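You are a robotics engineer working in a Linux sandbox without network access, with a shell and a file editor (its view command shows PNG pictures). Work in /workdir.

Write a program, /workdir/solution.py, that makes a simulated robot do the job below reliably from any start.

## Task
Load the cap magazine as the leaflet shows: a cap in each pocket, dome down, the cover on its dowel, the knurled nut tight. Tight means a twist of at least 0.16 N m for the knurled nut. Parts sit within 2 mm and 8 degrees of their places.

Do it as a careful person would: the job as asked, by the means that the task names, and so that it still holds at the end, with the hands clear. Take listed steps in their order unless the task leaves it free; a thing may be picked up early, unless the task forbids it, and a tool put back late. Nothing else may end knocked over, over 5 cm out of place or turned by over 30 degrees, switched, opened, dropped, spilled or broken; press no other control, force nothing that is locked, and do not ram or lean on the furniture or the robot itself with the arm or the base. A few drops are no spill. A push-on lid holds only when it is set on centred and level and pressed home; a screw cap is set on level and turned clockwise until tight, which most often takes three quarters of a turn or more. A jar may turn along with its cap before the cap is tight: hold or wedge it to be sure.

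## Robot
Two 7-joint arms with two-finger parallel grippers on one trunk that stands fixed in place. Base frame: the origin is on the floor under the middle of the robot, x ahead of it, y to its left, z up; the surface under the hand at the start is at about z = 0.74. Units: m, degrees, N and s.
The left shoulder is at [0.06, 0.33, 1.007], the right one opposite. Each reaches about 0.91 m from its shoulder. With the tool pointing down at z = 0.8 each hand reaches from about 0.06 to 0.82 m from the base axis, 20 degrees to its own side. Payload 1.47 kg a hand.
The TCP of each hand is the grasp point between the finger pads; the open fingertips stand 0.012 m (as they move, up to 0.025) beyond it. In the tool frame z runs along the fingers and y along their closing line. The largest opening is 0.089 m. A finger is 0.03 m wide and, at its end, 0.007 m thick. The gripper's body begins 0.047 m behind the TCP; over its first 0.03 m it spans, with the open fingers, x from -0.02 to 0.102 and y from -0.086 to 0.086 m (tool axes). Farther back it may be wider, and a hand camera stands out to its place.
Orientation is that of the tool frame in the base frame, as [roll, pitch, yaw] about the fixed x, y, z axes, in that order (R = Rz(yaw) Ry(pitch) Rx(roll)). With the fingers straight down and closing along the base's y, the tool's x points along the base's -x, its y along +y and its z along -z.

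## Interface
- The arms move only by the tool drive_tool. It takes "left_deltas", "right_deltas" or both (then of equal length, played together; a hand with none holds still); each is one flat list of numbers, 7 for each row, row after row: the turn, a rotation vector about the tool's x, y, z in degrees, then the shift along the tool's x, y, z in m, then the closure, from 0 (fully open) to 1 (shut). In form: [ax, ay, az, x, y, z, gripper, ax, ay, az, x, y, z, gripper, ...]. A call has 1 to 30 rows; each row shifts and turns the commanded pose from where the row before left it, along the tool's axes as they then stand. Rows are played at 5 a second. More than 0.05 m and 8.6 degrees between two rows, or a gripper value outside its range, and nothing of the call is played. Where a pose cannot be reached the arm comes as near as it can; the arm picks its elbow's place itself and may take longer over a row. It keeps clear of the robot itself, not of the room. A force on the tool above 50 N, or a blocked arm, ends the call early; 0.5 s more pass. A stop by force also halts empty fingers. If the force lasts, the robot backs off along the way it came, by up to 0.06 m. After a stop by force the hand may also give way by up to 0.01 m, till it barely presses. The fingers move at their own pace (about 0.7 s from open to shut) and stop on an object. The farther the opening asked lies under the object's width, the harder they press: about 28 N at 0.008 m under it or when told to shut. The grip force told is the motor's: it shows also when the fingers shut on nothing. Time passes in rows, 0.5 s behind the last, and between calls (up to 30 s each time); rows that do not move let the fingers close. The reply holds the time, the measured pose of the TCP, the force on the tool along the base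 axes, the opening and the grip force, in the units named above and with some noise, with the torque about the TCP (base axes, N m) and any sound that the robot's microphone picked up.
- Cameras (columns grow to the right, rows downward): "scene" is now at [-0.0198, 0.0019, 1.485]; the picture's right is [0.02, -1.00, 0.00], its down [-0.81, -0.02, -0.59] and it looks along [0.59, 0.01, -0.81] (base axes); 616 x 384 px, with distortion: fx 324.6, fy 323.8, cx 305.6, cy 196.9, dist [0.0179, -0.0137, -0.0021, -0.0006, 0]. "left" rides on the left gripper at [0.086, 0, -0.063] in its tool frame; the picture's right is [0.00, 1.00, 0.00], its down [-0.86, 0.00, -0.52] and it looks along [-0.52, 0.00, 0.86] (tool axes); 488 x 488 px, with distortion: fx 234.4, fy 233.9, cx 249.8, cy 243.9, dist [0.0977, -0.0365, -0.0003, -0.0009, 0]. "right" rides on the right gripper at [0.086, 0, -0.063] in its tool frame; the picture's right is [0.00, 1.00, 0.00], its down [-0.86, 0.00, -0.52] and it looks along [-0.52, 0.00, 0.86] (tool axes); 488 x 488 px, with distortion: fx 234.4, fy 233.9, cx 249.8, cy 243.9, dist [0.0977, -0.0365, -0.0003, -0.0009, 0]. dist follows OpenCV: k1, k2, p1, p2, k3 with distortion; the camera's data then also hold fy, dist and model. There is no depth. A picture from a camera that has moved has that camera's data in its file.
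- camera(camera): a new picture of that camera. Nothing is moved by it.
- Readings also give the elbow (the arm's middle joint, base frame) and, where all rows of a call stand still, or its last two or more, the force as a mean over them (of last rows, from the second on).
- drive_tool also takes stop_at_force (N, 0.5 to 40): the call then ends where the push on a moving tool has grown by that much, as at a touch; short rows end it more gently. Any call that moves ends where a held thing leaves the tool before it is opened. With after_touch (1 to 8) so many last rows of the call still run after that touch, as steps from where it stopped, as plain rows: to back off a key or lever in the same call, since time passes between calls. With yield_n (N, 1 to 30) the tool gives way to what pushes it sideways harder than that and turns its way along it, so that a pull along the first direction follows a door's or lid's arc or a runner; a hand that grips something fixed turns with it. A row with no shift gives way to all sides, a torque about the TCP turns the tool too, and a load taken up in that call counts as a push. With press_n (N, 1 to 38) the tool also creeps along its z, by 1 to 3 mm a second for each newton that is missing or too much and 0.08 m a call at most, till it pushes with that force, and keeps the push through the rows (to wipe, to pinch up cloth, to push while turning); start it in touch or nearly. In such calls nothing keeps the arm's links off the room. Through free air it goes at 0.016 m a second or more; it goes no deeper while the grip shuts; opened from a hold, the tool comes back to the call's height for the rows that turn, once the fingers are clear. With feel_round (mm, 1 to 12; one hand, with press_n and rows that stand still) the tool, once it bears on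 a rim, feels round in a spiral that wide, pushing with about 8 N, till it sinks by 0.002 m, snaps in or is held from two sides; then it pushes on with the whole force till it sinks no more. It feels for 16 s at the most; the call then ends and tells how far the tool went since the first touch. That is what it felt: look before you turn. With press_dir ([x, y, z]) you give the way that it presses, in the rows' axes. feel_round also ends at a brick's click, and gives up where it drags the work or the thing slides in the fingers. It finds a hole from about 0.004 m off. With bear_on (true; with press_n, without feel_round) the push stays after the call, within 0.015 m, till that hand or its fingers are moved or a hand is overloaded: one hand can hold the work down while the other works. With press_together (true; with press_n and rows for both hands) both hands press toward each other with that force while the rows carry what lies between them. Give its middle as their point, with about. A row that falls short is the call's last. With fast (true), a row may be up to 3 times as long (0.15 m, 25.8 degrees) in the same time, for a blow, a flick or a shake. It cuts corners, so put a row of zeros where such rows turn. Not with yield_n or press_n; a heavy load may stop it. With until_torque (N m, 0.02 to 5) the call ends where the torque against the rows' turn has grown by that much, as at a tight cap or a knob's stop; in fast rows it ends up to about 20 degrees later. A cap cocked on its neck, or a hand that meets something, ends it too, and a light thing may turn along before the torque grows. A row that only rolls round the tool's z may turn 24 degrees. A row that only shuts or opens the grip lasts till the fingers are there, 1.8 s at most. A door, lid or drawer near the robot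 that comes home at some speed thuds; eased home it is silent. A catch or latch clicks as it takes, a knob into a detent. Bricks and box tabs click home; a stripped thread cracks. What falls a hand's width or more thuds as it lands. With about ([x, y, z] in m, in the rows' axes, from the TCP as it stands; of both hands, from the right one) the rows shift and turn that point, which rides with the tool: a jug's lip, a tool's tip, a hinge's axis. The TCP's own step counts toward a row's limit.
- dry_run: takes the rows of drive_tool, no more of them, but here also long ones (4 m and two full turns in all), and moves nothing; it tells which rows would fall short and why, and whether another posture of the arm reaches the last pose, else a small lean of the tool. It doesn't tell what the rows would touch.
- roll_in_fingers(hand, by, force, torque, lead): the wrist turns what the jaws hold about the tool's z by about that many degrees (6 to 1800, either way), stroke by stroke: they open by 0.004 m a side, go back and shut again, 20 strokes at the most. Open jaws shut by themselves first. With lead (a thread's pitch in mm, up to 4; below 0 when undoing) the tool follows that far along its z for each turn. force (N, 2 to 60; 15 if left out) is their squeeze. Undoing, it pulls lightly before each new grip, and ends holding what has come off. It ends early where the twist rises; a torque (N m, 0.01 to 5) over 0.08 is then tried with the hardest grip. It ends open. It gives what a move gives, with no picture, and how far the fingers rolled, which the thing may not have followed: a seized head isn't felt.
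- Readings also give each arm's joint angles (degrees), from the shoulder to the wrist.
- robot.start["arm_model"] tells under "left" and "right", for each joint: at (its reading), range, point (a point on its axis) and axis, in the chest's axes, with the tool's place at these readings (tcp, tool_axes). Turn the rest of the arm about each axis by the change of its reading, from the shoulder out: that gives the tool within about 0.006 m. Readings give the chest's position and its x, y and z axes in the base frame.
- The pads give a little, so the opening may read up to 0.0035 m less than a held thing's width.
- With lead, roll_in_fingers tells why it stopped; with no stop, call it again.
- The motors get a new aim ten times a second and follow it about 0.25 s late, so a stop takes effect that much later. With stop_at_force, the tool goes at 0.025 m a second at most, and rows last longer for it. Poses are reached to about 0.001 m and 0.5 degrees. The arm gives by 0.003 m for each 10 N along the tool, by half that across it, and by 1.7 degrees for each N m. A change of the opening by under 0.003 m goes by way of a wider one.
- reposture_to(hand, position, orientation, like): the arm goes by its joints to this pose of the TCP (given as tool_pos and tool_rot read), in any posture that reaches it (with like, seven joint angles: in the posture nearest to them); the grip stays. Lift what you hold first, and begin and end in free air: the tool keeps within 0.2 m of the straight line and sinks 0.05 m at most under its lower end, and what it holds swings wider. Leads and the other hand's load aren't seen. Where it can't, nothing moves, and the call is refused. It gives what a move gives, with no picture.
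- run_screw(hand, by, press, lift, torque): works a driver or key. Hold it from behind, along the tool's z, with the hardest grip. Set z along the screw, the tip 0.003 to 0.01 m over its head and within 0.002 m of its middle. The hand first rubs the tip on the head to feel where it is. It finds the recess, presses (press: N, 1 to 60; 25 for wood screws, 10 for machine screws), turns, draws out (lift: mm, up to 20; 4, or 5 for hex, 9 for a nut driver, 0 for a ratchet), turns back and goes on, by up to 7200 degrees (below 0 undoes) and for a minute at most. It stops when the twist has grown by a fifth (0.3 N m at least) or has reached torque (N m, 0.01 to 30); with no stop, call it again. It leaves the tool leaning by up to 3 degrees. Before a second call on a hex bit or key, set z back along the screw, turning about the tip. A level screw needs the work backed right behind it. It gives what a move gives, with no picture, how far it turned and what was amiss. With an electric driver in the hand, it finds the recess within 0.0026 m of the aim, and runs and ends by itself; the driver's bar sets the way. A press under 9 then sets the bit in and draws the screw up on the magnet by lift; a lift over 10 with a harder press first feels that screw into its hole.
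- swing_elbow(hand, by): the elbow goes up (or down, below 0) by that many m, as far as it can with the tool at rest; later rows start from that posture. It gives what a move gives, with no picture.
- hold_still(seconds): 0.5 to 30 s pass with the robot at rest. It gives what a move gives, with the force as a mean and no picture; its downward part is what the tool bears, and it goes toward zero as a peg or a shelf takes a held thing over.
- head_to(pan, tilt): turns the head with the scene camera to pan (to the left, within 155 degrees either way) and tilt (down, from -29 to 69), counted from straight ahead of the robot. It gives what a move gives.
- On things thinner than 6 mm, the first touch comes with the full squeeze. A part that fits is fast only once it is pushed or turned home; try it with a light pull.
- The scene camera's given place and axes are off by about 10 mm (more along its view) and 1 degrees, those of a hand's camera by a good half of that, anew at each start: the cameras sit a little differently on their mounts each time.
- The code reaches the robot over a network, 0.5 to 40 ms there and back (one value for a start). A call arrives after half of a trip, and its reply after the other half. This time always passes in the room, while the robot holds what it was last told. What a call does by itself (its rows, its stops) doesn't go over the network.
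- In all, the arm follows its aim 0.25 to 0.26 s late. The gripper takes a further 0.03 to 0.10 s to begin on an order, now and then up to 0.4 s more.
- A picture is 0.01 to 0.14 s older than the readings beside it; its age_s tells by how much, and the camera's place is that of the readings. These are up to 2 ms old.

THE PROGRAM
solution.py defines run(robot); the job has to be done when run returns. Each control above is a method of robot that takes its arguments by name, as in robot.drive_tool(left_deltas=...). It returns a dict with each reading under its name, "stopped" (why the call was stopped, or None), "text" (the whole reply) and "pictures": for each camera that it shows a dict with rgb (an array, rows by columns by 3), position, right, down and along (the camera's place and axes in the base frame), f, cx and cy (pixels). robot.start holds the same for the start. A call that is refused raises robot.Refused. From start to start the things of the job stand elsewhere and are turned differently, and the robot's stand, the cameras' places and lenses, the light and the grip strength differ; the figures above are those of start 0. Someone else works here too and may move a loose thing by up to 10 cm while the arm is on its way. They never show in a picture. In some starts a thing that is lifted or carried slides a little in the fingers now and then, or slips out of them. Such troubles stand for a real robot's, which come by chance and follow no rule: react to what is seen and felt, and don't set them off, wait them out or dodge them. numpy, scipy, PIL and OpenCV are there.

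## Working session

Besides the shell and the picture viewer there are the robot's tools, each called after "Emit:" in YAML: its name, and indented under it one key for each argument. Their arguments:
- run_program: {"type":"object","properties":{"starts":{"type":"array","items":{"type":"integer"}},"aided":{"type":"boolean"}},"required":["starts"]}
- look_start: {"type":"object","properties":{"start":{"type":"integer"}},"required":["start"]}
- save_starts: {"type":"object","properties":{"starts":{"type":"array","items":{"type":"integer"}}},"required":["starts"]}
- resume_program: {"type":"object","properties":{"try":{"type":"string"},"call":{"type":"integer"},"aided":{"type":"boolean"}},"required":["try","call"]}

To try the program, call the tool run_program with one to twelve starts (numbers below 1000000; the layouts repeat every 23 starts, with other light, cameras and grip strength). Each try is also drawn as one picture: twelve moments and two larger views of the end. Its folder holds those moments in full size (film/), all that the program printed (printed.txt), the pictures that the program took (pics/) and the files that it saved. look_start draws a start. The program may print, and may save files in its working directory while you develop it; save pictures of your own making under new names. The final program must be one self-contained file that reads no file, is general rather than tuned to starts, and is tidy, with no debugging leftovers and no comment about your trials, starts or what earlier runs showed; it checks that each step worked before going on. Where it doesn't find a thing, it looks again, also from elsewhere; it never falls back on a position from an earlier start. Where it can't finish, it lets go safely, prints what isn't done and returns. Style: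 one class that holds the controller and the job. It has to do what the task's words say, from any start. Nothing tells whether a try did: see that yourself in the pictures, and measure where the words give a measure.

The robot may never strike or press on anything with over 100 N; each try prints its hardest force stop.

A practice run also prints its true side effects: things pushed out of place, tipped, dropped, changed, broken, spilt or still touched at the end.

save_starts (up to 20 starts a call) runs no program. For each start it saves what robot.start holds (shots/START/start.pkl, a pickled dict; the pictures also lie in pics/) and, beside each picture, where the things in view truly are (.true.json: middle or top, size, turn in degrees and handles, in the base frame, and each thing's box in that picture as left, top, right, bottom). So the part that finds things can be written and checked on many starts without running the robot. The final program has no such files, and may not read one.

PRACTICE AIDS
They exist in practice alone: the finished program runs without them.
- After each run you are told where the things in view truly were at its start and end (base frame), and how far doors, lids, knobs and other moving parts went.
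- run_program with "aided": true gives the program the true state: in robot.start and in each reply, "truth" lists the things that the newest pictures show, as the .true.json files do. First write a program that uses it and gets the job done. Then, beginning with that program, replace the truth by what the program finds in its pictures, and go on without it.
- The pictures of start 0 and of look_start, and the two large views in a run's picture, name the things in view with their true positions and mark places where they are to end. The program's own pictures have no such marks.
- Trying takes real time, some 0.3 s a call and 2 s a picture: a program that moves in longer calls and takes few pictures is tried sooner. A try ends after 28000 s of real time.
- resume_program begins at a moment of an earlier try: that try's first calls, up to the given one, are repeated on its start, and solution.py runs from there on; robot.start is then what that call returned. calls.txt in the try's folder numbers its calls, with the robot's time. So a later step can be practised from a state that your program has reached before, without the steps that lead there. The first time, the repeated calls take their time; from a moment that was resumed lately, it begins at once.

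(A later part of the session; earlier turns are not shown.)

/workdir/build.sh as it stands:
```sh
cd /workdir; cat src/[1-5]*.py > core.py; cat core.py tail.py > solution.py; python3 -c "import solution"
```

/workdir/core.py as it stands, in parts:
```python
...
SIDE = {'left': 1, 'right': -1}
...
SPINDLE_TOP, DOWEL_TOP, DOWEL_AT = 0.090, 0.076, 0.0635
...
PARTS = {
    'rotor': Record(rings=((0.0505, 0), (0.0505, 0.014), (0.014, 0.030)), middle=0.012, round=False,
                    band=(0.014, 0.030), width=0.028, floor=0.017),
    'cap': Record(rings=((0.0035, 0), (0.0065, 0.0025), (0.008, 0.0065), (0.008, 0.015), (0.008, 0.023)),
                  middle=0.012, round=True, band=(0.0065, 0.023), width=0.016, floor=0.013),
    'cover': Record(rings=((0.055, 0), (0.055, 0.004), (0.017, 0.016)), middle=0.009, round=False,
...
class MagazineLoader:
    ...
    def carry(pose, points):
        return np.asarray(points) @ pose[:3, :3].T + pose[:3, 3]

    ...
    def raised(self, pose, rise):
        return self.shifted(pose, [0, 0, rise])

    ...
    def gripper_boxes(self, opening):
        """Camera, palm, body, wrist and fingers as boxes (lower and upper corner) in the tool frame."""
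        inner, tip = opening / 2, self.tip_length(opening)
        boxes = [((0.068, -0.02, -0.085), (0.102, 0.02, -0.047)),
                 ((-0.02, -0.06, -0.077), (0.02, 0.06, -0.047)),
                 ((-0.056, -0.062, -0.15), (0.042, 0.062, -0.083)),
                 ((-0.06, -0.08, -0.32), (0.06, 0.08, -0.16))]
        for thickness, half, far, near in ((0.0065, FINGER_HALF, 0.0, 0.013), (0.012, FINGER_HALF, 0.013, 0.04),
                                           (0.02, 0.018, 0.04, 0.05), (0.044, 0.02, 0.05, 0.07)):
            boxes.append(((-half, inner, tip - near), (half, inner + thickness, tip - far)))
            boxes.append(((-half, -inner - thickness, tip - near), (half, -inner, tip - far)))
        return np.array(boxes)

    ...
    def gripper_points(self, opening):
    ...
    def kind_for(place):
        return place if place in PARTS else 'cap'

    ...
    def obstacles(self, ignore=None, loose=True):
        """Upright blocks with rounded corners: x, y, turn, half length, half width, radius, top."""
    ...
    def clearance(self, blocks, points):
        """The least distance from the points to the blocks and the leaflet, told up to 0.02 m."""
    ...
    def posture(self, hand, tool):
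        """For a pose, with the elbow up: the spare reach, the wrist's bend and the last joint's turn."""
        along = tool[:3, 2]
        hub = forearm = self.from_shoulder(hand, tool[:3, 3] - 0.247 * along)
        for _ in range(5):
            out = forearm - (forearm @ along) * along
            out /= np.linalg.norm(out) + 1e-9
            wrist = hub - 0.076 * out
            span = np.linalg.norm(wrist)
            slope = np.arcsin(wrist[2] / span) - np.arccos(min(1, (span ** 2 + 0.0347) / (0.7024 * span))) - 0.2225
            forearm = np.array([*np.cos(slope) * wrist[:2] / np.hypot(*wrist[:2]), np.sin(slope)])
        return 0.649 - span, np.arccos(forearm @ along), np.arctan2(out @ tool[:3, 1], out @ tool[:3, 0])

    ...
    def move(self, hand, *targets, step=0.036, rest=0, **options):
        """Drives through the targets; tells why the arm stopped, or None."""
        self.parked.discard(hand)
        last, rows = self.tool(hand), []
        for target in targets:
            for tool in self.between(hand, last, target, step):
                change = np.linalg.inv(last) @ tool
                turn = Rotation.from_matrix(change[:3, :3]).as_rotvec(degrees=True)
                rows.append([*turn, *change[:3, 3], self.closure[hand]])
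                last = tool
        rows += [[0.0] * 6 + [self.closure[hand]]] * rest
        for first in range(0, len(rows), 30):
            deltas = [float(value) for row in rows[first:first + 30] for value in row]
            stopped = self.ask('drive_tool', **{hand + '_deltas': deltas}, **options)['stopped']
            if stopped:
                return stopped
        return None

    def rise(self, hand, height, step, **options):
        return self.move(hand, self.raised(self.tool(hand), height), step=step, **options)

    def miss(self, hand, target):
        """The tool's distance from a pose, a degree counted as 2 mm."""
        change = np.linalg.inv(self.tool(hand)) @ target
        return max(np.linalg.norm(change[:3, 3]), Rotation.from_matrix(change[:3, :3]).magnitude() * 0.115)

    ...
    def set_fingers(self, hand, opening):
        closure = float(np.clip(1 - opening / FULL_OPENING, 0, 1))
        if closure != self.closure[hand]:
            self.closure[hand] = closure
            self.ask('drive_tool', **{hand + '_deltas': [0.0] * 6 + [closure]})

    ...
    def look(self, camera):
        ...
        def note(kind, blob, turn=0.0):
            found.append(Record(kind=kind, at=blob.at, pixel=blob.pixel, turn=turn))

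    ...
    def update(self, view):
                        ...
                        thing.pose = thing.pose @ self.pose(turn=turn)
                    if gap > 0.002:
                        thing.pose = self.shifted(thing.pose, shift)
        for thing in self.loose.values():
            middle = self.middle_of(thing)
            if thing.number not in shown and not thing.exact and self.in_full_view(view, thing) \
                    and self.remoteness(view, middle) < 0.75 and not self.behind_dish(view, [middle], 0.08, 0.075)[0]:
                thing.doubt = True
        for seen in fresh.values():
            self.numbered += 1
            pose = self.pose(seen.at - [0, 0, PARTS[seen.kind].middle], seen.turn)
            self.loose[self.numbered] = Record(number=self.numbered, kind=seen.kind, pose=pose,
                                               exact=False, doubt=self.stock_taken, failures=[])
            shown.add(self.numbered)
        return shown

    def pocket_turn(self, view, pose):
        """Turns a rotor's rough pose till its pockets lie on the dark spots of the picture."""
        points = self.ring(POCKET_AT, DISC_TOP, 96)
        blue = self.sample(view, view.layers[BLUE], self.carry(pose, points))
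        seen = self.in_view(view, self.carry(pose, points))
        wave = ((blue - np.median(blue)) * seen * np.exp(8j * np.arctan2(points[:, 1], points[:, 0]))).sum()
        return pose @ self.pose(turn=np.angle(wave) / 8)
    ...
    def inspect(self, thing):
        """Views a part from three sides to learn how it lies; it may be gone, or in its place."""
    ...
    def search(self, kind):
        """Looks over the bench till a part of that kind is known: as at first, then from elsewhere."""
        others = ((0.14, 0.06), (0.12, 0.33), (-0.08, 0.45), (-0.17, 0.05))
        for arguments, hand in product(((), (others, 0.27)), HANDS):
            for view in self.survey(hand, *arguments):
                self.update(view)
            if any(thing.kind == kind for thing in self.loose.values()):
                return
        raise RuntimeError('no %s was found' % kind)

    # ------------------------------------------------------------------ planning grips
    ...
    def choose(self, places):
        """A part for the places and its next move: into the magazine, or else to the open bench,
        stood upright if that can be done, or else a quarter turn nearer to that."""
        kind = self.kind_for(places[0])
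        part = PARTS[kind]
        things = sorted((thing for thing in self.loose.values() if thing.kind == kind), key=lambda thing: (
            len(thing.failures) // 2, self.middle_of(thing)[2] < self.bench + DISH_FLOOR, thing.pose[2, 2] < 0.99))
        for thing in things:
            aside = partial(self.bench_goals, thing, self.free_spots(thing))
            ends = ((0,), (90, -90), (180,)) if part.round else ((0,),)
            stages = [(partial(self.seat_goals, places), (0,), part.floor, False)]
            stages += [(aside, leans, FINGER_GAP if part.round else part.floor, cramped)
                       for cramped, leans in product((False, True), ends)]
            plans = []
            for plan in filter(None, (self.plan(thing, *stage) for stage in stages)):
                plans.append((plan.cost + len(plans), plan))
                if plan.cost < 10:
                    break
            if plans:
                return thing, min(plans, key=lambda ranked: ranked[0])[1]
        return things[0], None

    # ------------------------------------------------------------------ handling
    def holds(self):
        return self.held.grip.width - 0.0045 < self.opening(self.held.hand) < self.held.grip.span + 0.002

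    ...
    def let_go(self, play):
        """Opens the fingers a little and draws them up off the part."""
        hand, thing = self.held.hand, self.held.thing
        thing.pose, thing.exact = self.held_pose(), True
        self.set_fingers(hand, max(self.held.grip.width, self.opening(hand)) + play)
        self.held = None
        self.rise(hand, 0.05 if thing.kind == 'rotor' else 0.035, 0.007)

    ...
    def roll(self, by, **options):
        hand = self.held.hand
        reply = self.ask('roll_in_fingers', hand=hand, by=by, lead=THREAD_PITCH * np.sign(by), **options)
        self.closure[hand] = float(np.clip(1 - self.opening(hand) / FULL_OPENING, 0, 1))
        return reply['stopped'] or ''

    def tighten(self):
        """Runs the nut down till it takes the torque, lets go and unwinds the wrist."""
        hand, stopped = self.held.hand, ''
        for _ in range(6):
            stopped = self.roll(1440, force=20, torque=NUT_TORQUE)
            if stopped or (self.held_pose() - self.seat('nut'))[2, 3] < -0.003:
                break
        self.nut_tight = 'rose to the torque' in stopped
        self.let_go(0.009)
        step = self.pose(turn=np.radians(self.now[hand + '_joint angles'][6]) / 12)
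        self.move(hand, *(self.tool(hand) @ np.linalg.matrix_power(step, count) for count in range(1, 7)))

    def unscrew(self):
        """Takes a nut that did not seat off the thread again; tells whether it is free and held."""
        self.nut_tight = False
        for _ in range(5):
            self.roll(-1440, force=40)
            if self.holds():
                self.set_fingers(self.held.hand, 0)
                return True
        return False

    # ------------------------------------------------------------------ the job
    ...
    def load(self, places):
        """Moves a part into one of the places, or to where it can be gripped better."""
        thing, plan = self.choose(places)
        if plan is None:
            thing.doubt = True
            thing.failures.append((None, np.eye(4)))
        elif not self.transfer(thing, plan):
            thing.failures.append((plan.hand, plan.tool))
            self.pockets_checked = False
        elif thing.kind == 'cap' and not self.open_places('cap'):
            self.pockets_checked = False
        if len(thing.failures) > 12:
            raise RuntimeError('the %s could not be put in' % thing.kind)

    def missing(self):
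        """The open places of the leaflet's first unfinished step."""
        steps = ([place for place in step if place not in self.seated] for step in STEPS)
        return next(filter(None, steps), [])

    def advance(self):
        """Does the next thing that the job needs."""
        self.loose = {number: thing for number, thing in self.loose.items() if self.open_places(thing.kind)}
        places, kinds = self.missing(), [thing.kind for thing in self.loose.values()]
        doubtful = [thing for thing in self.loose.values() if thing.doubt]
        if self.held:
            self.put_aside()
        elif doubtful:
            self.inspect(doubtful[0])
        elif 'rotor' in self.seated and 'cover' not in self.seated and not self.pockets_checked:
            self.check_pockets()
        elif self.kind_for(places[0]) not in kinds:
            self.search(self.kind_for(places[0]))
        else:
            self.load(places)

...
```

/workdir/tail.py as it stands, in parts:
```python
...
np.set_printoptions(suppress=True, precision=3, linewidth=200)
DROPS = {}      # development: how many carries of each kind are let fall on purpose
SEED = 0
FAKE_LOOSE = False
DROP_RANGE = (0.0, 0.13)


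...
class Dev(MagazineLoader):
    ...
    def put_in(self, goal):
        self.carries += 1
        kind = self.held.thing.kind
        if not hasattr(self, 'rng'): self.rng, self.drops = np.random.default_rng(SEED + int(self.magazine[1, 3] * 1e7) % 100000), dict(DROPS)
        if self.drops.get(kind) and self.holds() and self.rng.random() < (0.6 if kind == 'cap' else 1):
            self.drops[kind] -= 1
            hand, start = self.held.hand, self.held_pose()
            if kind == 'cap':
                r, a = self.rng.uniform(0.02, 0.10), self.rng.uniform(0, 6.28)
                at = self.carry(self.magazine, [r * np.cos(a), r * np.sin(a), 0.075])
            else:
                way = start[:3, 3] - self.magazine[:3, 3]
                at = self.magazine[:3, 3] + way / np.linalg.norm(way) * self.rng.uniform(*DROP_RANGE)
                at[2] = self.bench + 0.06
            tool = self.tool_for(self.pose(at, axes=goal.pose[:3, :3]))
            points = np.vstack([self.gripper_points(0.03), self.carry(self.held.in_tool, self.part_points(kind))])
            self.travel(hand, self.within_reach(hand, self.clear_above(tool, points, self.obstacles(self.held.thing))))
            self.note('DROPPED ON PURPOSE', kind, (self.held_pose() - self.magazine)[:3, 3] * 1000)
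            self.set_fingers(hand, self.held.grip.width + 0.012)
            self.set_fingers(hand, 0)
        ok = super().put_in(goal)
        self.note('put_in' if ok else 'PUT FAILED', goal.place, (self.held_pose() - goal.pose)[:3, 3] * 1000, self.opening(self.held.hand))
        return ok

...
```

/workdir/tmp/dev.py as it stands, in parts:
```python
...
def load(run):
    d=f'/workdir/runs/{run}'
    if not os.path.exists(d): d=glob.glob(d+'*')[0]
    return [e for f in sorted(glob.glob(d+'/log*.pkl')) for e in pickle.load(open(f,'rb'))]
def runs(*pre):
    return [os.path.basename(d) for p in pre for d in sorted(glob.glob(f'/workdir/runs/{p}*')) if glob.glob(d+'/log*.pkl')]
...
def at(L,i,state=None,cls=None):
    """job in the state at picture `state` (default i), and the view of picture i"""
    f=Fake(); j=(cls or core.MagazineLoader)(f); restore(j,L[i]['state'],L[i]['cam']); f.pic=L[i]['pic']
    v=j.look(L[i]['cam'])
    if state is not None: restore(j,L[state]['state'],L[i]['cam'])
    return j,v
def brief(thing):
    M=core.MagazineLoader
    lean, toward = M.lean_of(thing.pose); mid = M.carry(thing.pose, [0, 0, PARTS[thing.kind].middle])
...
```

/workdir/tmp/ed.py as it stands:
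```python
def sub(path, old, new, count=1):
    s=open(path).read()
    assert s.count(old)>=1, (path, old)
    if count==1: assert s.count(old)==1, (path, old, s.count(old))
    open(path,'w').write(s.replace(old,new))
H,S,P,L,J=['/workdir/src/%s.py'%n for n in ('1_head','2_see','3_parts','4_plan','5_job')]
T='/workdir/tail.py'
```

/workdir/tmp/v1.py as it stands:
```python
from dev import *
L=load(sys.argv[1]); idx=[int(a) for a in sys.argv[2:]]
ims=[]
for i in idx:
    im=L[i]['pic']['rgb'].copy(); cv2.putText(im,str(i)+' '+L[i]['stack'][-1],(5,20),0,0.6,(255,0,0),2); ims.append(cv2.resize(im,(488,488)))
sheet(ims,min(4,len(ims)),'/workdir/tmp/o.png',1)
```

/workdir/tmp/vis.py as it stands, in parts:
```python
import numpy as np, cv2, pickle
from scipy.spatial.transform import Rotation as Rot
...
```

```bash
cd /workdir/tmp;  python3 - <<'E'
from dev import *
s=pickle.load(open('/workdir/shots/0/start.pkl','rb'))
for h in ('left','right'): print(h, s['arm_model'][h]['axis'][6], s['arm_model'][h]['tool_axes'])
for run in runs('021','023','024'):
  L=load(run); e=L[-1]; st=pickle.loads(e['state']); c=e['cam']
  if c!='scene': print(run,c,st['now'][c+'_joint angles'],st['now'][c+'_tool_rot'][2],st['now'][c+'_elbow'])
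E
grep -n "nut" ../runs/025_start13/notes.txt | head -8 | cut -c1-260; python3 v1.py 025_start22 162 163 164 169 170 171
```

```text
left [0.0, -0.0001, 1.0] [[-1.0, -0.0004, 0.0], [-0.0004, 1.0, 0.0001], [0.0, 0.0001, -1.0]]
right [0.001, -0.0004, -1.0] [[-1.0, 0.0002, -0.001], [0.0002, 1.0, -0.0004], [0.001, -0.0004, -1.0]]
021_start101 right [21.5, 35.4, 6.5, 81.9, -3.9, 62.6, 20.5] 8.1 [0.2548, -0.2473, 1.2178]
021_start17 left [18.0, 27.3, 13.0, 94.5, -7.4, 59.1, -6.4] -39.8 [0.2266, 0.2632, 1.2453]
021_start18 left [18.1, 27.4, 12.5, 94.3, -6.6, 59.4, -5.6] -38.3 [0.228, 0.2637, 1.2433]
021_start19 left [-17.7, 45.0, 62.9, 92.0, -42.1, 69.9, -16.6] -70.5 [0.286, 0.3525, 1.1985]
021_start20 right [30.7, 26.3, -2.7, 95.6, 1.7, 57.5, 25.3] 2.1 [0.213, -0.24, 1.2464]
021_start202 left [15.8, 27.8, 15.5, 94.2, -8.9, 59.7, -21.2] -55.4 [0.2309, 0.2689, 1.2424]
021_start21 right [20.2, -37.9, 12.6, 171.3, 17.1, 16.8, -10.3] 27.5 [-0.0768, -0.3666, 1.2677]
021_start22 left [27.5, 39.1, 13.1, 75.6, -9.3, 67.0, -19.0] -60.5 [0.2547, 0.2172, 1.2026]
021_start303 right [28.1, 37.8, 11.6, 77.9, -7.5, 64.6, 9.8] 30.6 [0.2495, -0.2171, 1.205]
021_start404 left [6.5, 32.4, 19.7, 88.1, -11.1, 61.1, -56.7] -85.3 [0.256, 0.2897, 1.2279]
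023_start23 left [15.1, 33.1, 22.5, 87.4, -13.4, 61.8, -57.7] -98.3 [0.2484, 0.2575, 1.228]
023_start24 right [21.4, 35.7, 6.5, 81.3, -3.6, 62.9, 19.9] 8.3 [0.2521, -0.2466, 1.2133]
023_start25 left [17.4, 25.6, 12.8, 97.7, -5.9, 55.6, -6.0] -38.1 [0.2218, 0.2638, 1.2499]
023_start26 left [19.5, 36.5, 9.5, 79.5, -6.4, 65.2, -8.6] -38.6 [0.2636, 0.2514, 1.2126]
023_start27 right [27.4, 38.3, 13.0, 77.3, -9.2, 65.3, 1.4] 40.2 [0.2495, -0.2162, 1.2056]
023_start28 left [30.8, 48.2, 5.6, 59.9, -4.3, 71.6, 0.9] -35.0 [0.2765, 0.1956, 1.1641]
023_start29 left [11.7, 37.1, 20.0, 80.2, -12.7, 64.9, -57.2] -90.6 [0.2697, 0.267, 1.2117]
023_start30 left [34.6, 46.5, 8.9, 62.5, -6.6, 72.0, -4.2] -47.0 [0.2593, 0.1815, 1.1723]
023_start31 right [44.5, 44.9, -71.0, 112.9, 49.9, 60.7, 37.6] -87.2 [0.2495, -0.2093, 1.2019]
023_start33 right [39.9, 33.0, -22.6, 88.2, 13.3, 61.2, 163.6] -149.4 [0.2246, -0.2175, 1.2252]
023_start34 left [30.2, 49.0, 6.5, 58.9, -4.7, 72.4, -2.4] -38.3 [0.2778, 0.1958, 1.1616]
023_start44 right [55.9, 27.4, -37.1, 100.4, 18.2, 58.7, 175.7] -163.5 [0.1839, -0.2064, 1.252]
024_start202 left [18.0, 26.9, 12.6, 95.3, -6.6, 58.5, -4.9] -37.6 [0.2265, 0.2658, 1.2456]
024_start31 right [21.1, 35.3, 7.0, 81.4, -4.1, 63.1, 19.0] 9.6 [0.2557, -0.2496, 1.2212]
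024_start32 right [21.8, 35.8, 6.0, 80.5, -3.4, 63.9, 22.8] 5.4 [0.2525, -0.2448, 1.2134]
024_start35 left [6.4, 32.9, 20.0, 87.2, -11.5, 62.2, -57.6] -86.4 [0.2566, 0.2918, 1.2268]
024_start36 left [7.3, 32.5, 19.0, 88.3, -11.9, 60.6, -55.8] -85.1 [0.2552, 0.2875, 1.2254]
024_start37 right [49.5, 25.1, -29.3, 101.7, 14.5, 56.6, 161.1] -146.6 [0.1874, -0.2184, 1.2544]
024_start38 left [25.1, 40.4, 7.9, 73.2, -6.1, 65.8, -5.3] -38.8 [0.2621, 0.2246, 1.1984]
024_start39 left [9.4, 27.8, 23.1, 96.5, -13.2, 57.4, -55.9] -92.9 [0.2355, 0.2813, 1.2458]
024_start40 right [28.0, 38.1, 11.8, 77.7, -7.9, 64.7, 6.4] 34.3 [0.251, -0.2171, 1.2047]
024_start41 left [15.3, 27.0, 15.8, 95.5, -8.1, 58.3, -20.0] -53.7 [0.2278, 0.2691, 1.2446]
024_start42 right [30.0, 37.1, 8.9, 78.5, -5.8, 64.2, 24.1] 15.6 [0.2442, -0.2133, 1.2076]
024_start43 right [54.5, 30.5, -31.8, 94.1, 17.7, 60.8, 174.2] -156.7 [0.1915, -0.194, 1.2353]
4:51 23 92.3 things 11 [('rotor', 0.606, 0.319), ('cap', 0.746, 0.048), ('cap', 0.544, 0.208), ('cap', 0.704, -0.025), ('cap', 0.701, -0.108), ('cap', 0.725, -0.148), ('cap', 0.673, -0.155), ('cap', 0.512, -0.037), ('cover', 0.772, 0.379), ('nut', 0.738, 0.211
91:483 123 702.2 update new ['cover#19(685.7 224.9 750.6 lean 0 to 0 turn -5 ?)'] missed ['nut#10(738.2 210.6 750.6 lean 0 to 0 turn 0 ?)']
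93:491 127 717.5 orient nut#10(738.3 212.6 752.0 lean 11 to -129 turn 32 ?) 0.68
105:531 139 783.3 SEARCH nut
106:538 142 793.4 update new ['nut#21(739.5 213.6 750.6 lean 0 to 0 turn 0 ?)'] missed []
107:544 145 808.0 orient nut#21(737.8 211.6 750.6 lean 0 to 0 turn -6 ?) 0.88
108:544 145 808.0 plan nut#21(737.8 211.6 750.6 lean 0 to 0 turn -6) left [30.  0. -0.] at [ 0.    -0.    17.672] span 0.03 play 0.012 -> nut [0.625 0.1  ] cost 1.5 cpu 0.4
109:559 147 830.6 DROPPED ON PURPOSE nut [44.998 42.868 84.217]
```

View /workdir/tmp/o.png

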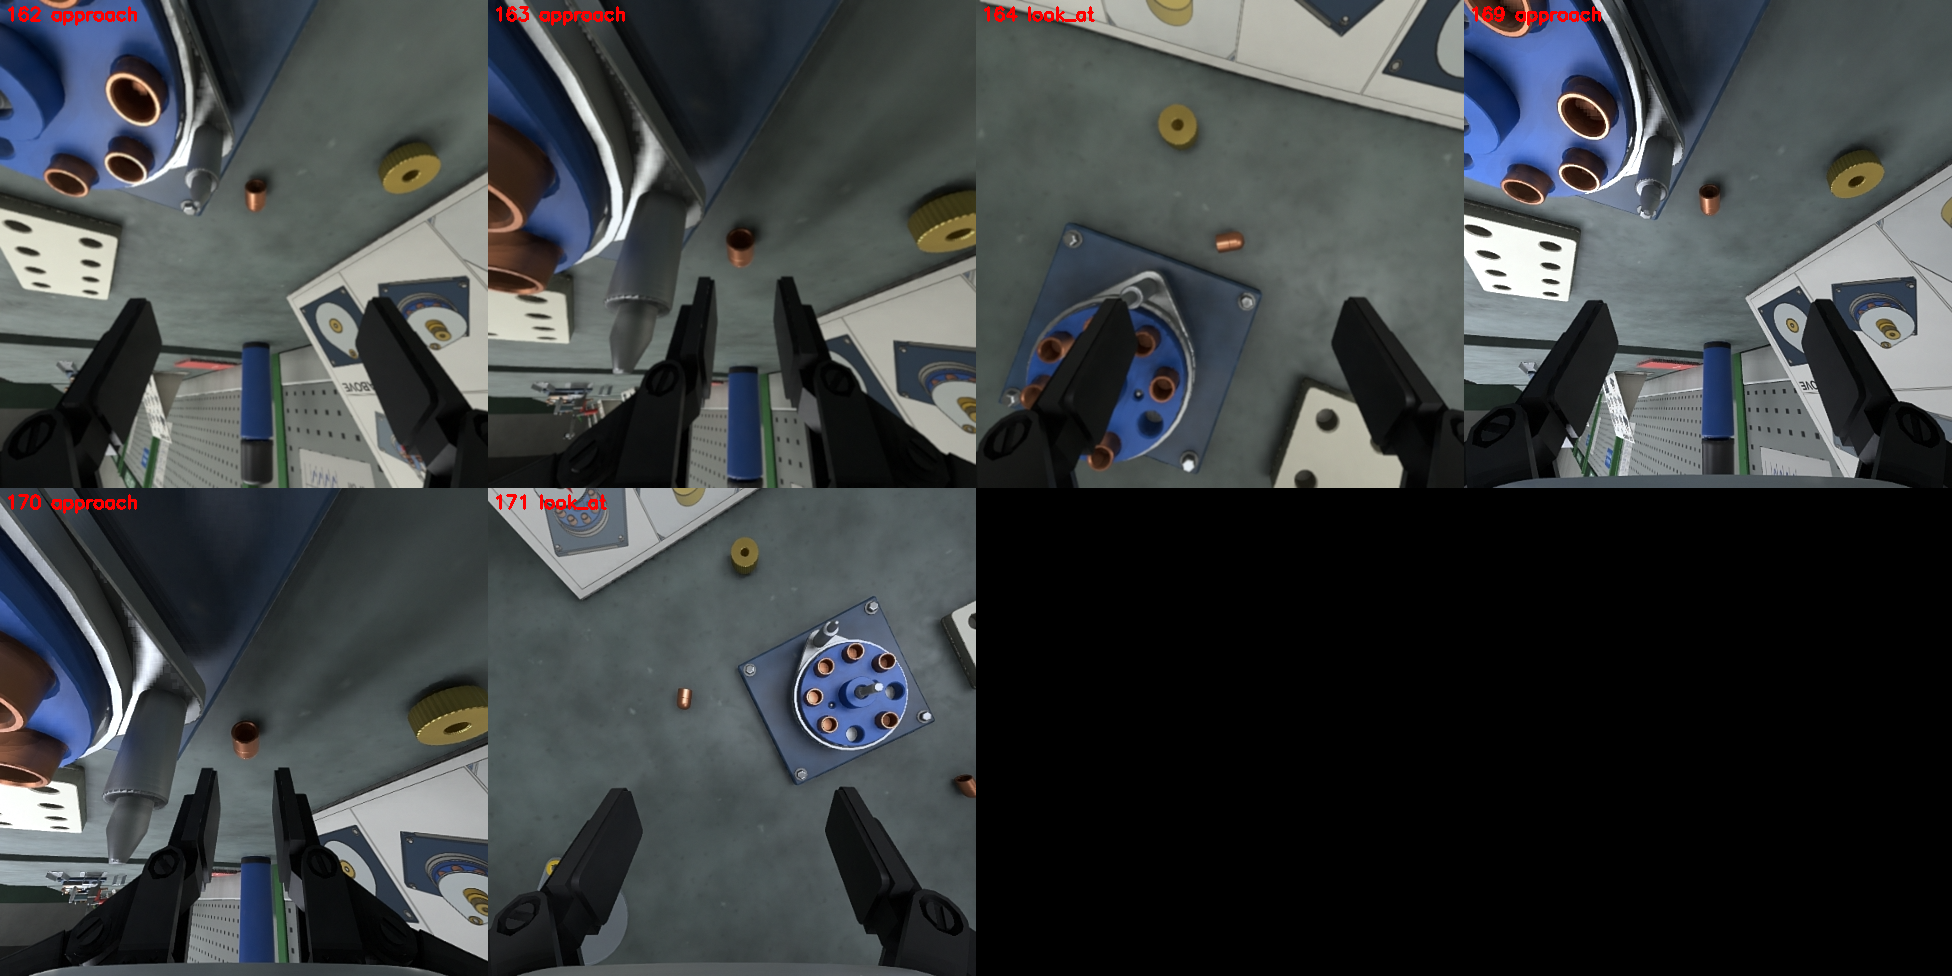

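```bash
cd /workdir; sed -n '600,640p' runs/025_start22/calls.txt | tr '\n' ';' | sed 's/drive_tool//g'; echo; ls runs/025_start22 runs/025_start22/film | head -40; cd tmp; python3 - <<'E'
from dev import *
L=load('025_start22')
j,v=at(L,170); t=j.loose[20]
thing,plan=j.choose([2,3]) 
print(brief(thing),plan.hand,plan.cost)
st=pickle.loads(L[170]['state']); print(st['now']['left_tool_pos'],st['now']['left_tool_rot'],st['now']['left_wrist_force'])
tool=v.tool.copy(); tool[2,3]=0.7405+0.0012+ (tool[2,3]-j.carry(tool,j.gripper_points(0.028))[:,2].min())
print(tool[:3,3])
for k,(lo,hi) in enumerate(j.gripper_boxes(0.028)):
    g=np.stack(np.meshgrid(*map(np.linspace,lo,hi,[12]*3)),-1).reshape(-1,3)
    print(k,round(j.clearance(j.obstacles(t),j.carry(tool,g))*1000,1))
print(j.carry(np.linalg.inv(tool),j.carry(j.magazine,[[.0635,0,.076],[.0635,0,.034],[0,0,.09]])))
E
```

```text
600 959.3 s camera;601 965.5 s ;602 965.5 s camera;603 966.7 s ;604 968.4 s ;605 968.4 s camera;606 969.4 s ;607 970.9 s ;608 971.6 s ;609 972.9 s ;610 974.2 s ;611 978.7 s ;612 978.8 s camera;613 982.3 s ;614 982.3 s camera;615 988.2 s ;616 988.2 s camera;617 995.7 s ;618 995.7 s camera;619 1000.4 s ;620 1000.4 s camera;621 1005.9 s ;622 1007.0 s reposture_to;623 1013.3 s ;624 1013.3 s camera;625 1014.6 s ;626 1016.4 s ;627 1016.4 s camera;628 1017.5 s ;629 1018.2 s ;630 1019.5 s ;631 1020.2 s ;632 1021.0 s ;633 1021.7 s ;634 1022.4 s ;635 1023.2 s ;636 1024.1 s ;637 1025.6 s ;638 1032.3 s ;639 1033.0 s ;640 1034.6 s ;
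runs/025_start22:
calls.txt
film
film.png
log0.pkl
log1.pkl
log2.pkl
log3.pkl
log4.pkl
log5.pkl
log6.pkl
notes.txt
pics
printed.txt
solution.py

runs/025_start22/film:
00_0s.png
01_46s.png
02_88s.png
03_153s.png
04_250s.png
05_358s.png
06_557s.png
07_731s.png
08_902s.png
09_1115s.png
10_1306s.png
11_1541s.png
cap#20(690.7 -94.7 748.4 lean 90 to 118 turn 28) left 6.447843176644814
[0.685, -0.0844, 0.7996] [-179.9, 24.7, 118.6] [-0.2, 0.2, -0.4]
[ 0.685 -0.084  0.771]
0 4.4
1 4.7
2 13.8
3 20.0
4 20.0
5 2.5
6 20.0
7 2.7
8 20.0
9 12.0
10 20.0
11 3.0
[[ 0.029 -0.024 -0.064]
 [ 0.046 -0.024 -0.026]
 [ 0.05  -0.08  -0.089]]
```

```bash
cd /workdir/tmp; python3 - <<'E'
from ed import *
sub(H,"""        for _ in range(5):
            if self.miss(hand, target) < within:
                break
            self.move(hand, target, step=0.01)
        return self.miss(hand, target) < 0.002
""","""        \"\"\"Corrects what is left of a move, unless the tool is pressing on something.\"\"\"
        for _ in range(5):
            if self.miss(hand, target) < within or np.linalg.norm(self.now[hand + '_wrist_force']) > 8:
                break
            self.move(hand, target, step=0.01)

    def unwind(self, hand):
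        \"\"\"Turns the last joint back to the middle of its range.\"\"\"
        step = self.pose(turn=SIDE[hand] * np.radians(self.now[hand + '_joint angles'][6]) / 12)
        self.move(hand, *(self.tool(hand) @ np.linalg.matrix_power(step, count + 1) for count in range(12)))
""")
sub(H,"boxes = [((0.068, -0.02, -0.085), (0.102, 0.02, -0.047)),","boxes = [((0.02, -0.025, -0.085), (0.102, 0.025, -0.047)),")
sub(J,"""        self.let_go(0.009)
        step = self.pose(turn=np.radians(self.now[hand + '_joint angles'][6]) / 12)
        self.move(hand, *(self.tool(hand) @ np.linalg.matrix_power(step, count) for count in range(1, 7)))
""","""        self.let_go(0.009)
        self.unwind(hand)
""")
sub(J,'''        """Takes a nut that did not seat off the thread again; tells whether it is free and held."""
        self.nut_tight = False
        for _ in range(5):
            self.roll(-1440, force=40)
            if self.holds():
                self.set_fingers(self.held.hand, 0)
                return True
        return False
''','''        """Undoes a nut that did not seat, till a light pull takes it off; tells whether it came off."""
        hand = self.held.hand
        self.nut_tight = False
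        for _ in range(7):
            tool = self.tool(hand)
            if not self.rise(hand, 0.012, 0.002, stop_at_force=8):
                return True
            self.move(hand, tool, step=0.005)
            self.roll(-720, force=40)
            self.set_fingers(hand, self.held.grip.width + 0.012)
            self.unwind(hand)
            self.set_fingers(hand, 0)
        return False
''')
sub(P,"""        for seen in fresh.values():
            self.numbered += 1
            pose = self.pose(seen.at - [0, 0, PARTS[seen.kind].middle], seen.turn)
            self.loose[self.numbered] = Record(number=self.numbered, kind=seen.kind, pose=pose,
                                               exact=False, doubt=self.stock_taken, failures=[])
            shown.add(self.numbered)
        return shown
""","""        for seen in fresh.values():
            pose = self.pose(seen.at - [0, 0, PARTS[seen.kind].middle], seen.turn)
            shown.add(self.add_loose(seen.kind, pose).number)
        return shown

    def add_loose(self, kind, pose):
        self.numbered += 1
        self.loose[self.numbered] = Record(number=self.numbered, kind=kind, pose=pose,
                                           exact=False, doubt=self.stock_taken, failures=[])
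        return self.loose[self.numbered]

    def loose_of(self, kind):
        return [thing for thing in self.loose.values() if thing.kind == kind]
""")
sub(P,'''        """Looks over the bench till a part of that kind is known: as at first, then from elsewhere."""''',
'''        """Looks over the bench till a part of that kind is known: as at first, then from elsewhere.
        The nut may also lie on the spindle, where it cannot be told from the cover's boss at a glance."""''')
sub(P,"""            if any(thing.kind == kind for thing in self.loose.values()):
                return
        raise RuntimeError('no %s was found' % kind)
""","""            if self.loose_of(kind):
                return
        if kind == 'nut':
            self.inspect(self.add_loose(kind, self.raised(self.magazine, SPINDLE_TOP - 0.002)))
        if not self.loose_of(kind):
            raise RuntimeError('no %s was found' % kind)
""")
sub(L,"things = sorted((thing for thing in self.loose.values() if thing.kind == kind), key=lambda thing: (","things = sorted(self.loose_of(kind), key=lambda thing: (")
sub(L,"""                return thing, min(plans, key=lambda ranked: ranked[0])[1]
""","""                return thing, min(plans, key=lambda ranked: ranked[0])[1]
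            thing.doubt = True
""")
sub(L,'''        stood upright if that can be done, or else a quarter turn nearer to that."""''','''        stood upright if that can be done, or else a quarter turn nearer to that. A part for which
        there is no move gets another look."""''')
sub(J,"""        if plan is None:
            thing.doubt = True
""","""        if plan is None:
""")
sub(J,"""        places, kinds = self.missing(), [thing.kind for thing in self.loose.values()]
""","""        places = self.missing()
""")
sub(J,"elif self.kind_for(places[0]) not in kinds:","elif not self.loose_of(self.kind_for(places[0])):")
# development only: the nut is dropped right over the spindle in some runs
sub(T,"self.rng.uniform(*DROP_RANGE)","self.rng.uniform(*DROP_RANGE) * (kind != 'nut' or self.rng.random() > ON_SPINDLE)")
sub(T,"FAKE_LOOSE = False\n","FAKE_LOOSE = False\nON_SPINDLE = 0\n")
sub(T,"""    def unscrew(self):""","""    def unwind(self, hand):
        before = self.now[hand + '_joint angles']
        super().unwind(hand)
        self.note('unwind', hand, before, self.now[hand + '_joint angles'])

    def unscrew(self):""")
E
sh ../build.sh; ls *.py; python3 - <<'E'
from dev import *
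import re
# wrist force magnitudes at rest in free air
F=[]
for run in runs('024'):
    for e in load(run):
        if e['cam']!='scene': F.append(np.linalg.norm(pickle.loads(e['state'])['now'][e['cam']+'_wrist_force']))
print(np.percentile(F,[50,90,99,100]))
E
```

```text
a1.py
a10.py
a2.py
a3.py
a4.py
a5.py
a6.py
a7.py
a8.py
a9.py
b1.py
b2.py
b3.py
b4.py
b5.py
body.py
c1.py
c2.py
c9.py
core_old.py
core_v1.py
core_v2.py
d1.py
d2.py
dev.py
dev_solution.py
e50.py
e51.py
e52.py
e53.py
e54.py
e55.py
ed.py
eng.py
f9.py
i1.py
k1.py
k2.py
l1.py
lib0.py
m1.py
m2.py
m3.py
m4.py
mkres.py
o1.py
o2.py
o3.py
o4.py
p1.py
p2.py
p3.py
p4.py
pk.py
r1.py
s1.py
s9.py
t1.py
t2.py
t3.py
t4.py
t5.py
t6.py
u1.py
v1.py
vis.py
[0.781 1.28  1.821 2.291]
```

```bash
cd /workdir/tmp; cat > p5.py <<'E'
# replays every logged first approach picture's plan with the current hand model
from dev import *
from multiprocessing import Pool
def one(run):
    L=load(run); out=[]
    for i in range(23,len(L)):
        if L[i]['stack'][-1]=='approach' and L[i-1]['stack'][-1]!='approach':
            j,_=at(L,i); 
            if not j.missing() or not j.loose_of(j.kind_for(j.missing()[0])): continue
            t,p=j.choose(j.missing())
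            out.append((run,i,brief(t),None if p is None else (p.goal.place,round(p.cost,1))))
    return out
with Pool(2) as p: R=[r for o in p.imap(one,runs(*sys.argv[1:])) for r in o]
print(len(R))
for r in R:
    if r[3] is None or r[3][1]>4: print(r)
E
time python3 p5.py 024 023_start2 025_start22 025_start13
```

```text
267
('024_start36', 48, 'cap#6(724.7 -146.6 752.0 lean 0 to 0 turn 0)', (0, np.float64(4.4)))
('023_start26', 39, 'cap#5(668.2 -150.9 752.5 lean 0 to 0 turn 0)', (7, np.float64(5.1)))
('025_start22', 45, 'cap#13(609.1 -63.3 792.4 lean 22 to 145 turn -44)', (6, np.float64(7.5)))
('025_start22', 49, 'cap#13(609.2 -64.1 792.3 lean 22 to 117 turn -72)', ('bench', np.float64(6.1)))
('025_start22', 140, 'cap#16(571.4 -146.2 748.5 lean 90 to -144 turn 126)', ('bench', np.float64(4.3)))
('025_start13', 82, 'cap#7(671.7 -157.5 752.6 lean 0 to 0 turn 0)', (0, np.float64(5.0)))
real	0m59.694s
user	1m55.171s
sys	0m0.927s
```

```bash
cd /workdir; sh build.sh; sed -i "s/^FAKE_LOOSE = False/FAKE_LOOSE = True/; s/^DROPS = {} /DROPS = {'nut': 1} /; s/^SEED = 0/SEED = 11/; s/^ON_SPINDLE = 0/ON_SPINDLE = 0.5/" solution.py; grep -n "^FAKE\|^DROPS\|^SEED\|^ON_SP" solution.py
```

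```text
1519:DROPS = {'nut': 1}      # development: how many carries of each kind are let fall on purpose
1520:SEED = 11
1521:FAKE_LOOSE = True
1522:ON_SPINDLE = 0.5
```

Emit:
run_program:
  starts: [2,5,7,13,14,16,20,21]
  aided: true

```text
start 2: the program ran to its end; ended at 1258 s after 457 calls; force stops 0; side effects: none; picture: runs/026_start2/film.png
truly, at the start (base frame, m): blue rotor middle [0.608, 0.306, 0.755], turned -143.0 degrees; clear cover middle [0.559, 0.519, 0.748], turned -117.0 degrees; domed copper cap middle [0.583, -0.34, 0.751], turned -1.0 degrees; domed copper cap middle [0.7, 0.069, 0.751], turned -122.0 degrees; domed copper cap middle [0.447, 0.017, 0.751], turned 144.0 degrees; domed copper cap middle [0.391, -0.221, 0.751], turned -70.0 degrees; domed copper cap middle [0.606, 0.2, 0.751], turned 121.0 degrees; domed copper cap middle [0.41, 0.06, 0.751], turned -113.0 degrees; domed copper cap middle [0.738, 0.078, 0.751], turned -123.0 degrees; domed copper cap middle [0.456, -0.051, 0.751], turned -77.0 degrees; knurled nut middle [0.713, 0.213, 0.749], turned 16.0 degrees
truly, at the end (base frame, m): blue rotor middle [0.575, 0.05, 0.789], turned -90.0 degrees; clear cover middle [0.585, 0.05, 0.812], turned -90.0 degrees; domed copper cap middle [0.539, 0.065, 0.786], turned 56.0 degrees; domed copper cap middle [0.59, 0.014, 0.785], turned -93.0 degrees; domed copper cap middle [0.611, 0.036, 0.785], turned 82.0 degrees; domed copper cap middle [0.56, 0.086, 0.785], turned -51.0 degrees; domed copper cap middle [0.611, 0.065, 0.786], turned 78.0 degrees; domed copper cap middle [0.56, 0.014, 0.786], turned -103.0 degrees; domed copper cap middle [0.59, 0.086, 0.785], turned -147.0 degrees;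 domed copper cap middle [0.539, 0.035, 0.785], turned -92.0 degrees; knurled nut middle [0.575, 0.05, 0.829], turned -93.0 degrees
real 1540 pics 100

start 5: the program ran to its end; ended at 1191 s after 468 calls; force stops 0; side effects: none; picture: runs/026_start5/film.png
truly, at the start (base frame, m): blue rotor middle [0.5, 0.131, 0.755], turned 149.0 degrees; clear cover middle [0.691, 0.315, 0.748], turned 14.0 degrees; domed copper cap middle [0.456, 0.0, 0.751], turned 179.0 degrees; domed copper cap middle [0.438, -0.238, 0.751], turned -157.0 degrees; domed copper cap middle [0.813, -0.025, 0.751], turned -60.0 degrees; domed copper cap middle [0.48, -0.158, 0.751], turned -132.0 degrees; domed copper cap middle [0.778, -0.085, 0.751], turned -107.0 degrees; domed copper cap middle [0.75, -0.194, 0.751], turned -22.0 degrees; domed copper cap middle [0.637, -0.398, 0.751], turned 169.0 degrees; domed copper cap middle [0.533, -0.124, 0.751], turned -61.0 degrees; knurled nut middle [0.569, 0.362, 0.749], turned 168.0 degrees
truly, at the end (base frame, m): blue rotor middle [0.625, -0.05, 0.789], turned 90.0 degrees; clear cover middle [0.635, -0.05, 0.812], turned -91.0 degrees; domed copper cap middle [0.589, -0.035, 0.786], turned -167.0 degrees; domed copper cap middle [0.589, -0.065, 0.785], turned -65.0 degrees; domed copper cap middle [0.64, -0.014, 0.785], turned -87.0 degrees; domed copper cap middle [0.61, -0.014, 0.785], turned -112.0 degrees; domed copper cap middle [0.661, -0.065, 0.785], turned 18.0 degrees; domed copper cap middle [0.661, -0.035, 0.786], turned -120.0 degrees; knurled nut middle [0.625, -0.05, 0.829], turned 124.0 degrees
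real 1387 pics 95

start 7: the program ran to its end; ended at 1643 s after 649 calls; force stops 0; side effects: none; picture: runs/026_start7/film.png
truly, at the start (base frame, m): blue rotor middle [0.446, 0.049, 0.755], turned 65.0 degrees; clear cover middle [0.658, 0.295, 0.748], turned -24.0 degrees; domed copper cap middle [0.698, -0.268, 0.751], turned -19.0 degrees; domed copper cap middle [0.434, -0.375, 0.751], turned 122.0 degrees; domed copper cap middle [0.523, -0.49, 0.751], turned 175.0 degrees; domed copper cap middle [0.716, -0.195, 0.751], turned 46.0 degrees; domed copper cap middle [0.734, -0.039, 0.751], turned -87.0 degrees; domed copper cap middle [0.554, 0.037, 0.751], turned 64.0 degrees; domed copper cap middle [0.703, -0.147, 0.751], turned -172.0 degrees; domed copper cap middle [0.488, -0.199, 0.751], turned -84.0 degrees; knurled nut middle [0.587, 0.087, 0.749], turned 128.0 degrees
truly, at the end (base frame, m): blue rotor middle [0.575, -0.1, 0.789], turned 90.0 degrees; clear cover middle [0.586, -0.1, 0.812], turned -90.0 degrees; domed copper cap middle [0.539, -0.085, 0.785], turned -172.0 degrees; domed copper cap middle [0.539, -0.115, 0.785], turned -123.0 degrees; domed copper cap middle [0.59, -0.136, 0.785], turned -21.0 degrees; domed copper cap middle [0.59, -0.064, 0.785], turned -87.0 degrees; domed copper cap middle [0.611, -0.085, 0.785], turned -18.0 degrees; domed copper cap middle [0.56, -0.136, 0.785], turned -118.0 degrees; domed copper cap middle [0.561, -0.064, 0.786], turned -101.0 degrees; knurled nut middle [0.575, -0.1, 0.829], turned 15.0 degrees
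real 1856 pics 154

start 13: the program ran to its end; ended at 1264 s after 502 calls; force stops 0; side effects: none; picture: runs/026_start13/film.png
truly, at the start (base frame, m): blue rotor middle [0.605, 0.319, 0.755], turned 78.0 degrees; clear cover middle [0.773, 0.388, 0.748], turned -10.0 degrees; domed copper cap middle [0.673, -0.156, 0.751], turned 58.0 degrees; domed copper cap middle [0.704, -0.024, 0.751], turned -6.0 degrees; domed copper cap middle [0.724, -0.148, 0.751], turned -106.0 degrees; domed copper cap middle [0.512, -0.037, 0.751], turned 52.0 degrees; domed copper cap middle [0.7, -0.108, 0.751], turned 86.0 degrees; domed copper cap middle [0.542, 0.209, 0.751], turned -32.0 degrees; domed copper cap middle [0.467, 0.14, 0.751], turned -150.0 degrees; domed copper cap middle [0.745, 0.047, 0.751], turned 47.0 degrees; knurled nut middle [0.737, 0.212, 0.749], turned -155.0 degrees
truly, at the end (base frame, m): blue rotor middle [0.625, 0.1, 0.789], turned 90.0 degrees; clear cover middle [0.636, 0.1, 0.812], turned -90.0 degrees; domed copper cap middle [0.61, 0.064, 0.785], turned 44.0 degrees; domed copper cap middle [0.661, 0.085, 0.785], turned -101.0 degrees; domed copper cap middle [0.589, 0.085, 0.785], turned 108.0 degrees; domed copper cap middle [0.661, 0.115, 0.786], turned 79.0 degrees; domed copper cap middle [0.64, 0.064, 0.785], turned 37.0 degrees; domed copper cap middle [0.61, 0.136, 0.785], turned -108.0 degrees; domed copper cap middle [0.64, 0.136, 0.785], turned 40.0 degrees; knurled nut middle [0.625, 0.1, 0.829], turned 0.0 degrees
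real 1459 pics 110

start 14: the program ran to its end; ended at 1450 s after 595 calls; force stops 0; side effects: none; picture: runs/026_start14/film.png
truly, at the start (base frame, m): blue rotor middle [0.602, 0.09, 0.755], turned -118.0 degrees; clear cover middle [0.656, 0.381, 0.748], turned 140.0 degrees; domed copper cap middle [0.66, -0.316, 0.751], turned 9.0 degrees; domed copper cap middle [0.454, -0.016, 0.751], turned -171.0 degrees; domed copper cap middle [0.768, -0.218, 0.751], turned 149.0 degrees; domed copper cap middle [0.733, -0.122, 0.751], turned 131.0 degrees; domed copper cap middle [0.673, -0.209, 0.751], turned -10.0 degrees; domed copper cap middle [0.378, -0.194, 0.751], turned 104.0 degrees; domed copper cap middle [0.751, -0.065, 0.751], turned 151.0 degrees; domed copper cap middle [0.742, -0.416, 0.751], turned 178.0 degrees; knurled nut middle [0.446, -0.162, 0.749], turned -142.0 degrees
truly, at the end (base frame, m): blue rotor middle [0.575, -0.1, 0.789], turned -90.0 degrees; clear cover middle [0.585, -0.1, 0.812], turned -90.0 degrees; domed copper cap middle [0.56, -0.136, 0.785], turned 128.0 degrees; domed copper cap middle [0.539, -0.115, 0.785], turned 42.0 degrees; domed copper cap middle [0.59, -0.136, 0.785], turned 136.0 degrees; domed copper cap middle [0.611, -0.115, 0.786], turned 104.0 degrees; domed copper cap middle [0.56, -0.064, 0.785], turned 108.0 degrees; domed copper cap middle [0.59, -0.064, 0.785], turned 124.0 degrees; domed copper cap middle [0.539, -0.085, 0.785], turned -97.0 degrees; knurled nut middle [0.575, -0.1, 0.829], turned 77.0 degrees
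real 1700 pics 140

start 16: the program ran to its end; ended at 1306 s after 567 calls; force stops 0; side effects: none; picture: runs/026_start16/film.png
truly, at the start (base frame, m): blue rotor middle [0.391, 0.371, 0.755], turned -173.0 degrees; clear cover middle [0.644, 0.491, 0.748], turned -155.0 degrees; domed copper cap middle [0.425, 0.225, 0.751], turned -74.0 degrees; domed copper cap middle [0.744, -0.258, 0.751], turned 120.0 degrees; domed copper cap middle [0.727, 0.076, 0.751], turned 141.0 degrees; domed copper cap middle [0.451, -0.217, 0.751], turned -38.0 degrees; domed copper cap middle [0.643, -0.131, 0.751], turned -179.0 degrees; domed copper cap middle [0.748, 0.02, 0.751], turned -170.0 degrees; domed copper cap middle [0.749, -0.316, 0.751], turned 94.0 degrees; domed copper cap middle [0.632, -0.31, 0.751], turned -112.0 degrees; knurled nut middle [0.598, 0.309, 0.749], turned 57.0 degrees
truly, at the end (base frame, m): blue rotor middle [0.575, 0.05, 0.789], turned 90.0 degrees; clear cover middle [0.585, 0.05, 0.812], turned -90.0 degrees; domed copper cap middle [0.611, 0.065, 0.785], turned -118.0 degrees; domed copper cap middle [0.611, 0.035, 0.785], turned -149.0 degrees; domed copper cap middle [0.59, 0.086, 0.785], turned 145.0 degrees; domed copper cap middle [0.56, 0.086, 0.785], turned -15.0 degrees; domed copper cap middle [0.59, 0.014, 0.785], turned -125.0 degrees; domed copper cap middle [0.539, 0.036, 0.785], turned -72.0 degrees; domed copper cap middle [0.56, 0.014, 0.786], turned -121.0 degrees; knurled nut middle [0.575, 0.05, 0.829], turned -137.0 degrees
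real 1521 pics 106

start 20: the program ran to its end; ended at 1185 s after 489 calls; force stops 0; side effects: none; picture: runs/026_start20/film.png
truly, at the start (base frame, m): blue rotor middle [0.638, 0.138, 0.755], turned 86.0 degrees; clear cover middle [0.635, 0.328, 0.748], turned 61.0 degrees; domed copper cap middle [0.366, -0.204, 0.751], turned -73.0 degrees; domed copper cap middle [0.638, -0.165, 0.751], turned 98.0 degrees; domed copper cap middle [0.707, -0.206, 0.751], turned 130.0 degrees; domed copper cap middle [0.444, -0.03, 0.751], turned 108.0 degrees; domed copper cap middle [0.77, -0.05, 0.751], turned 169.0 degrees; domed copper cap middle [0.628, -0.398, 0.751], turned 110.0 degrees; domed copper cap middle [0.469, -0.078, 0.751], turned 18.0 degrees; domed copper cap middle [0.369, -0.084, 0.751], turned 41.0 degrees; knurled nut middle [0.724, -0.05, 0.749], turned -83.0 degrees
truly, at the end (base frame, m): blue rotor middle [0.575, -0.05, 0.789], turned 90.0 degrees; clear cover middle [0.586, -0.05, 0.812], turned -91.0 degrees; domed copper cap middle [0.56, -0.086, 0.786], turned -101.0 degrees; domed copper cap middle [0.611, -0.065, 0.785], turned 159.0 degrees; domed copper cap middle [0.59, -0.086, 0.785], turned 126.0 degrees; domed copper cap middle [0.59, -0.014, 0.785], turned 123.0 degrees; domed copper cap middle [0.539, -0.065, 0.785], turned -122.0 degrees; domed copper cap middle [0.611, -0.035, 0.785], turned 147.0 degrees; domed copper cap middle [0.539, -0.035, 0.785], turned 53.0 degrees; knurled nut middle [0.575, -0.05, 0.829], turned -148.0 degrees
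real 1395 pics 87

start 21: the program ran to its end; ended at 1404 s after 555 calls; force stops 0; side effects: none; picture: runs/026_start21/film.png
truly, at the start (base frame, m): blue rotor middle [0.482, 0.192, 0.755], turned -75.0 degrees; clear cover middle [0.693, 0.358, 0.748], turned -53.0 degrees; domed copper cap middle [0.696, -0.325, 0.751], turned -117.0 degrees; domed copper cap middle [0.44, -0.223, 0.751], turned -2.0 degrees; domed copper cap middle [0.58, -0.489, 0.751], turned 154.0 degrees; domed copper cap middle [0.758, -0.305, 0.751], turned -120.0 degrees; domed copper cap middle [0.453, 0.096, 0.751], turned -175.0 degrees; domed copper cap middle [0.754, -0.427, 0.751], turned 136.0 degrees; domed copper cap middle [0.7, -0.217, 0.751], turned -110.0 degrees; domed copper cap middle [0.614, -0.211, 0.751], turned -49.0 degrees; knurled nut middle [0.453, -0.1, 0.749], turned -9.0 degrees
truly, at the end (base frame, m): blue rotor middle [0.575, -0.1, 0.789], turned -90.0 degrees; clear cover middle [0.586, -0.1, 0.812], turned -90.0 degrees; domed copper cap middle [0.59, -0.064, 0.785], turned -129.0 degrees; domed copper cap middle [0.56, -0.064, 0.785], turned 17.0 degrees; domed copper cap middle [0.56, -0.136, 0.786], turned 152.0 degrees; domed copper cap middle [0.59, -0.136, 0.785], turned 21.0 degrees; domed copper cap middle [0.539, -0.115, 0.786], turned -153.0 degrees; domed copper cap middle [0.539, -0.085, 0.785], turned -151.0 degrees; domed copper cap middle [0.611, -0.115, 0.785], turned -138.0 degrees; domed copper cap middle [0.611, -0.085, 0.786], turned -104.0 degrees; knurled nut middle [0.575, -0.1, 0.829], turned 119.0 degrees
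real 1657 pics 118
```

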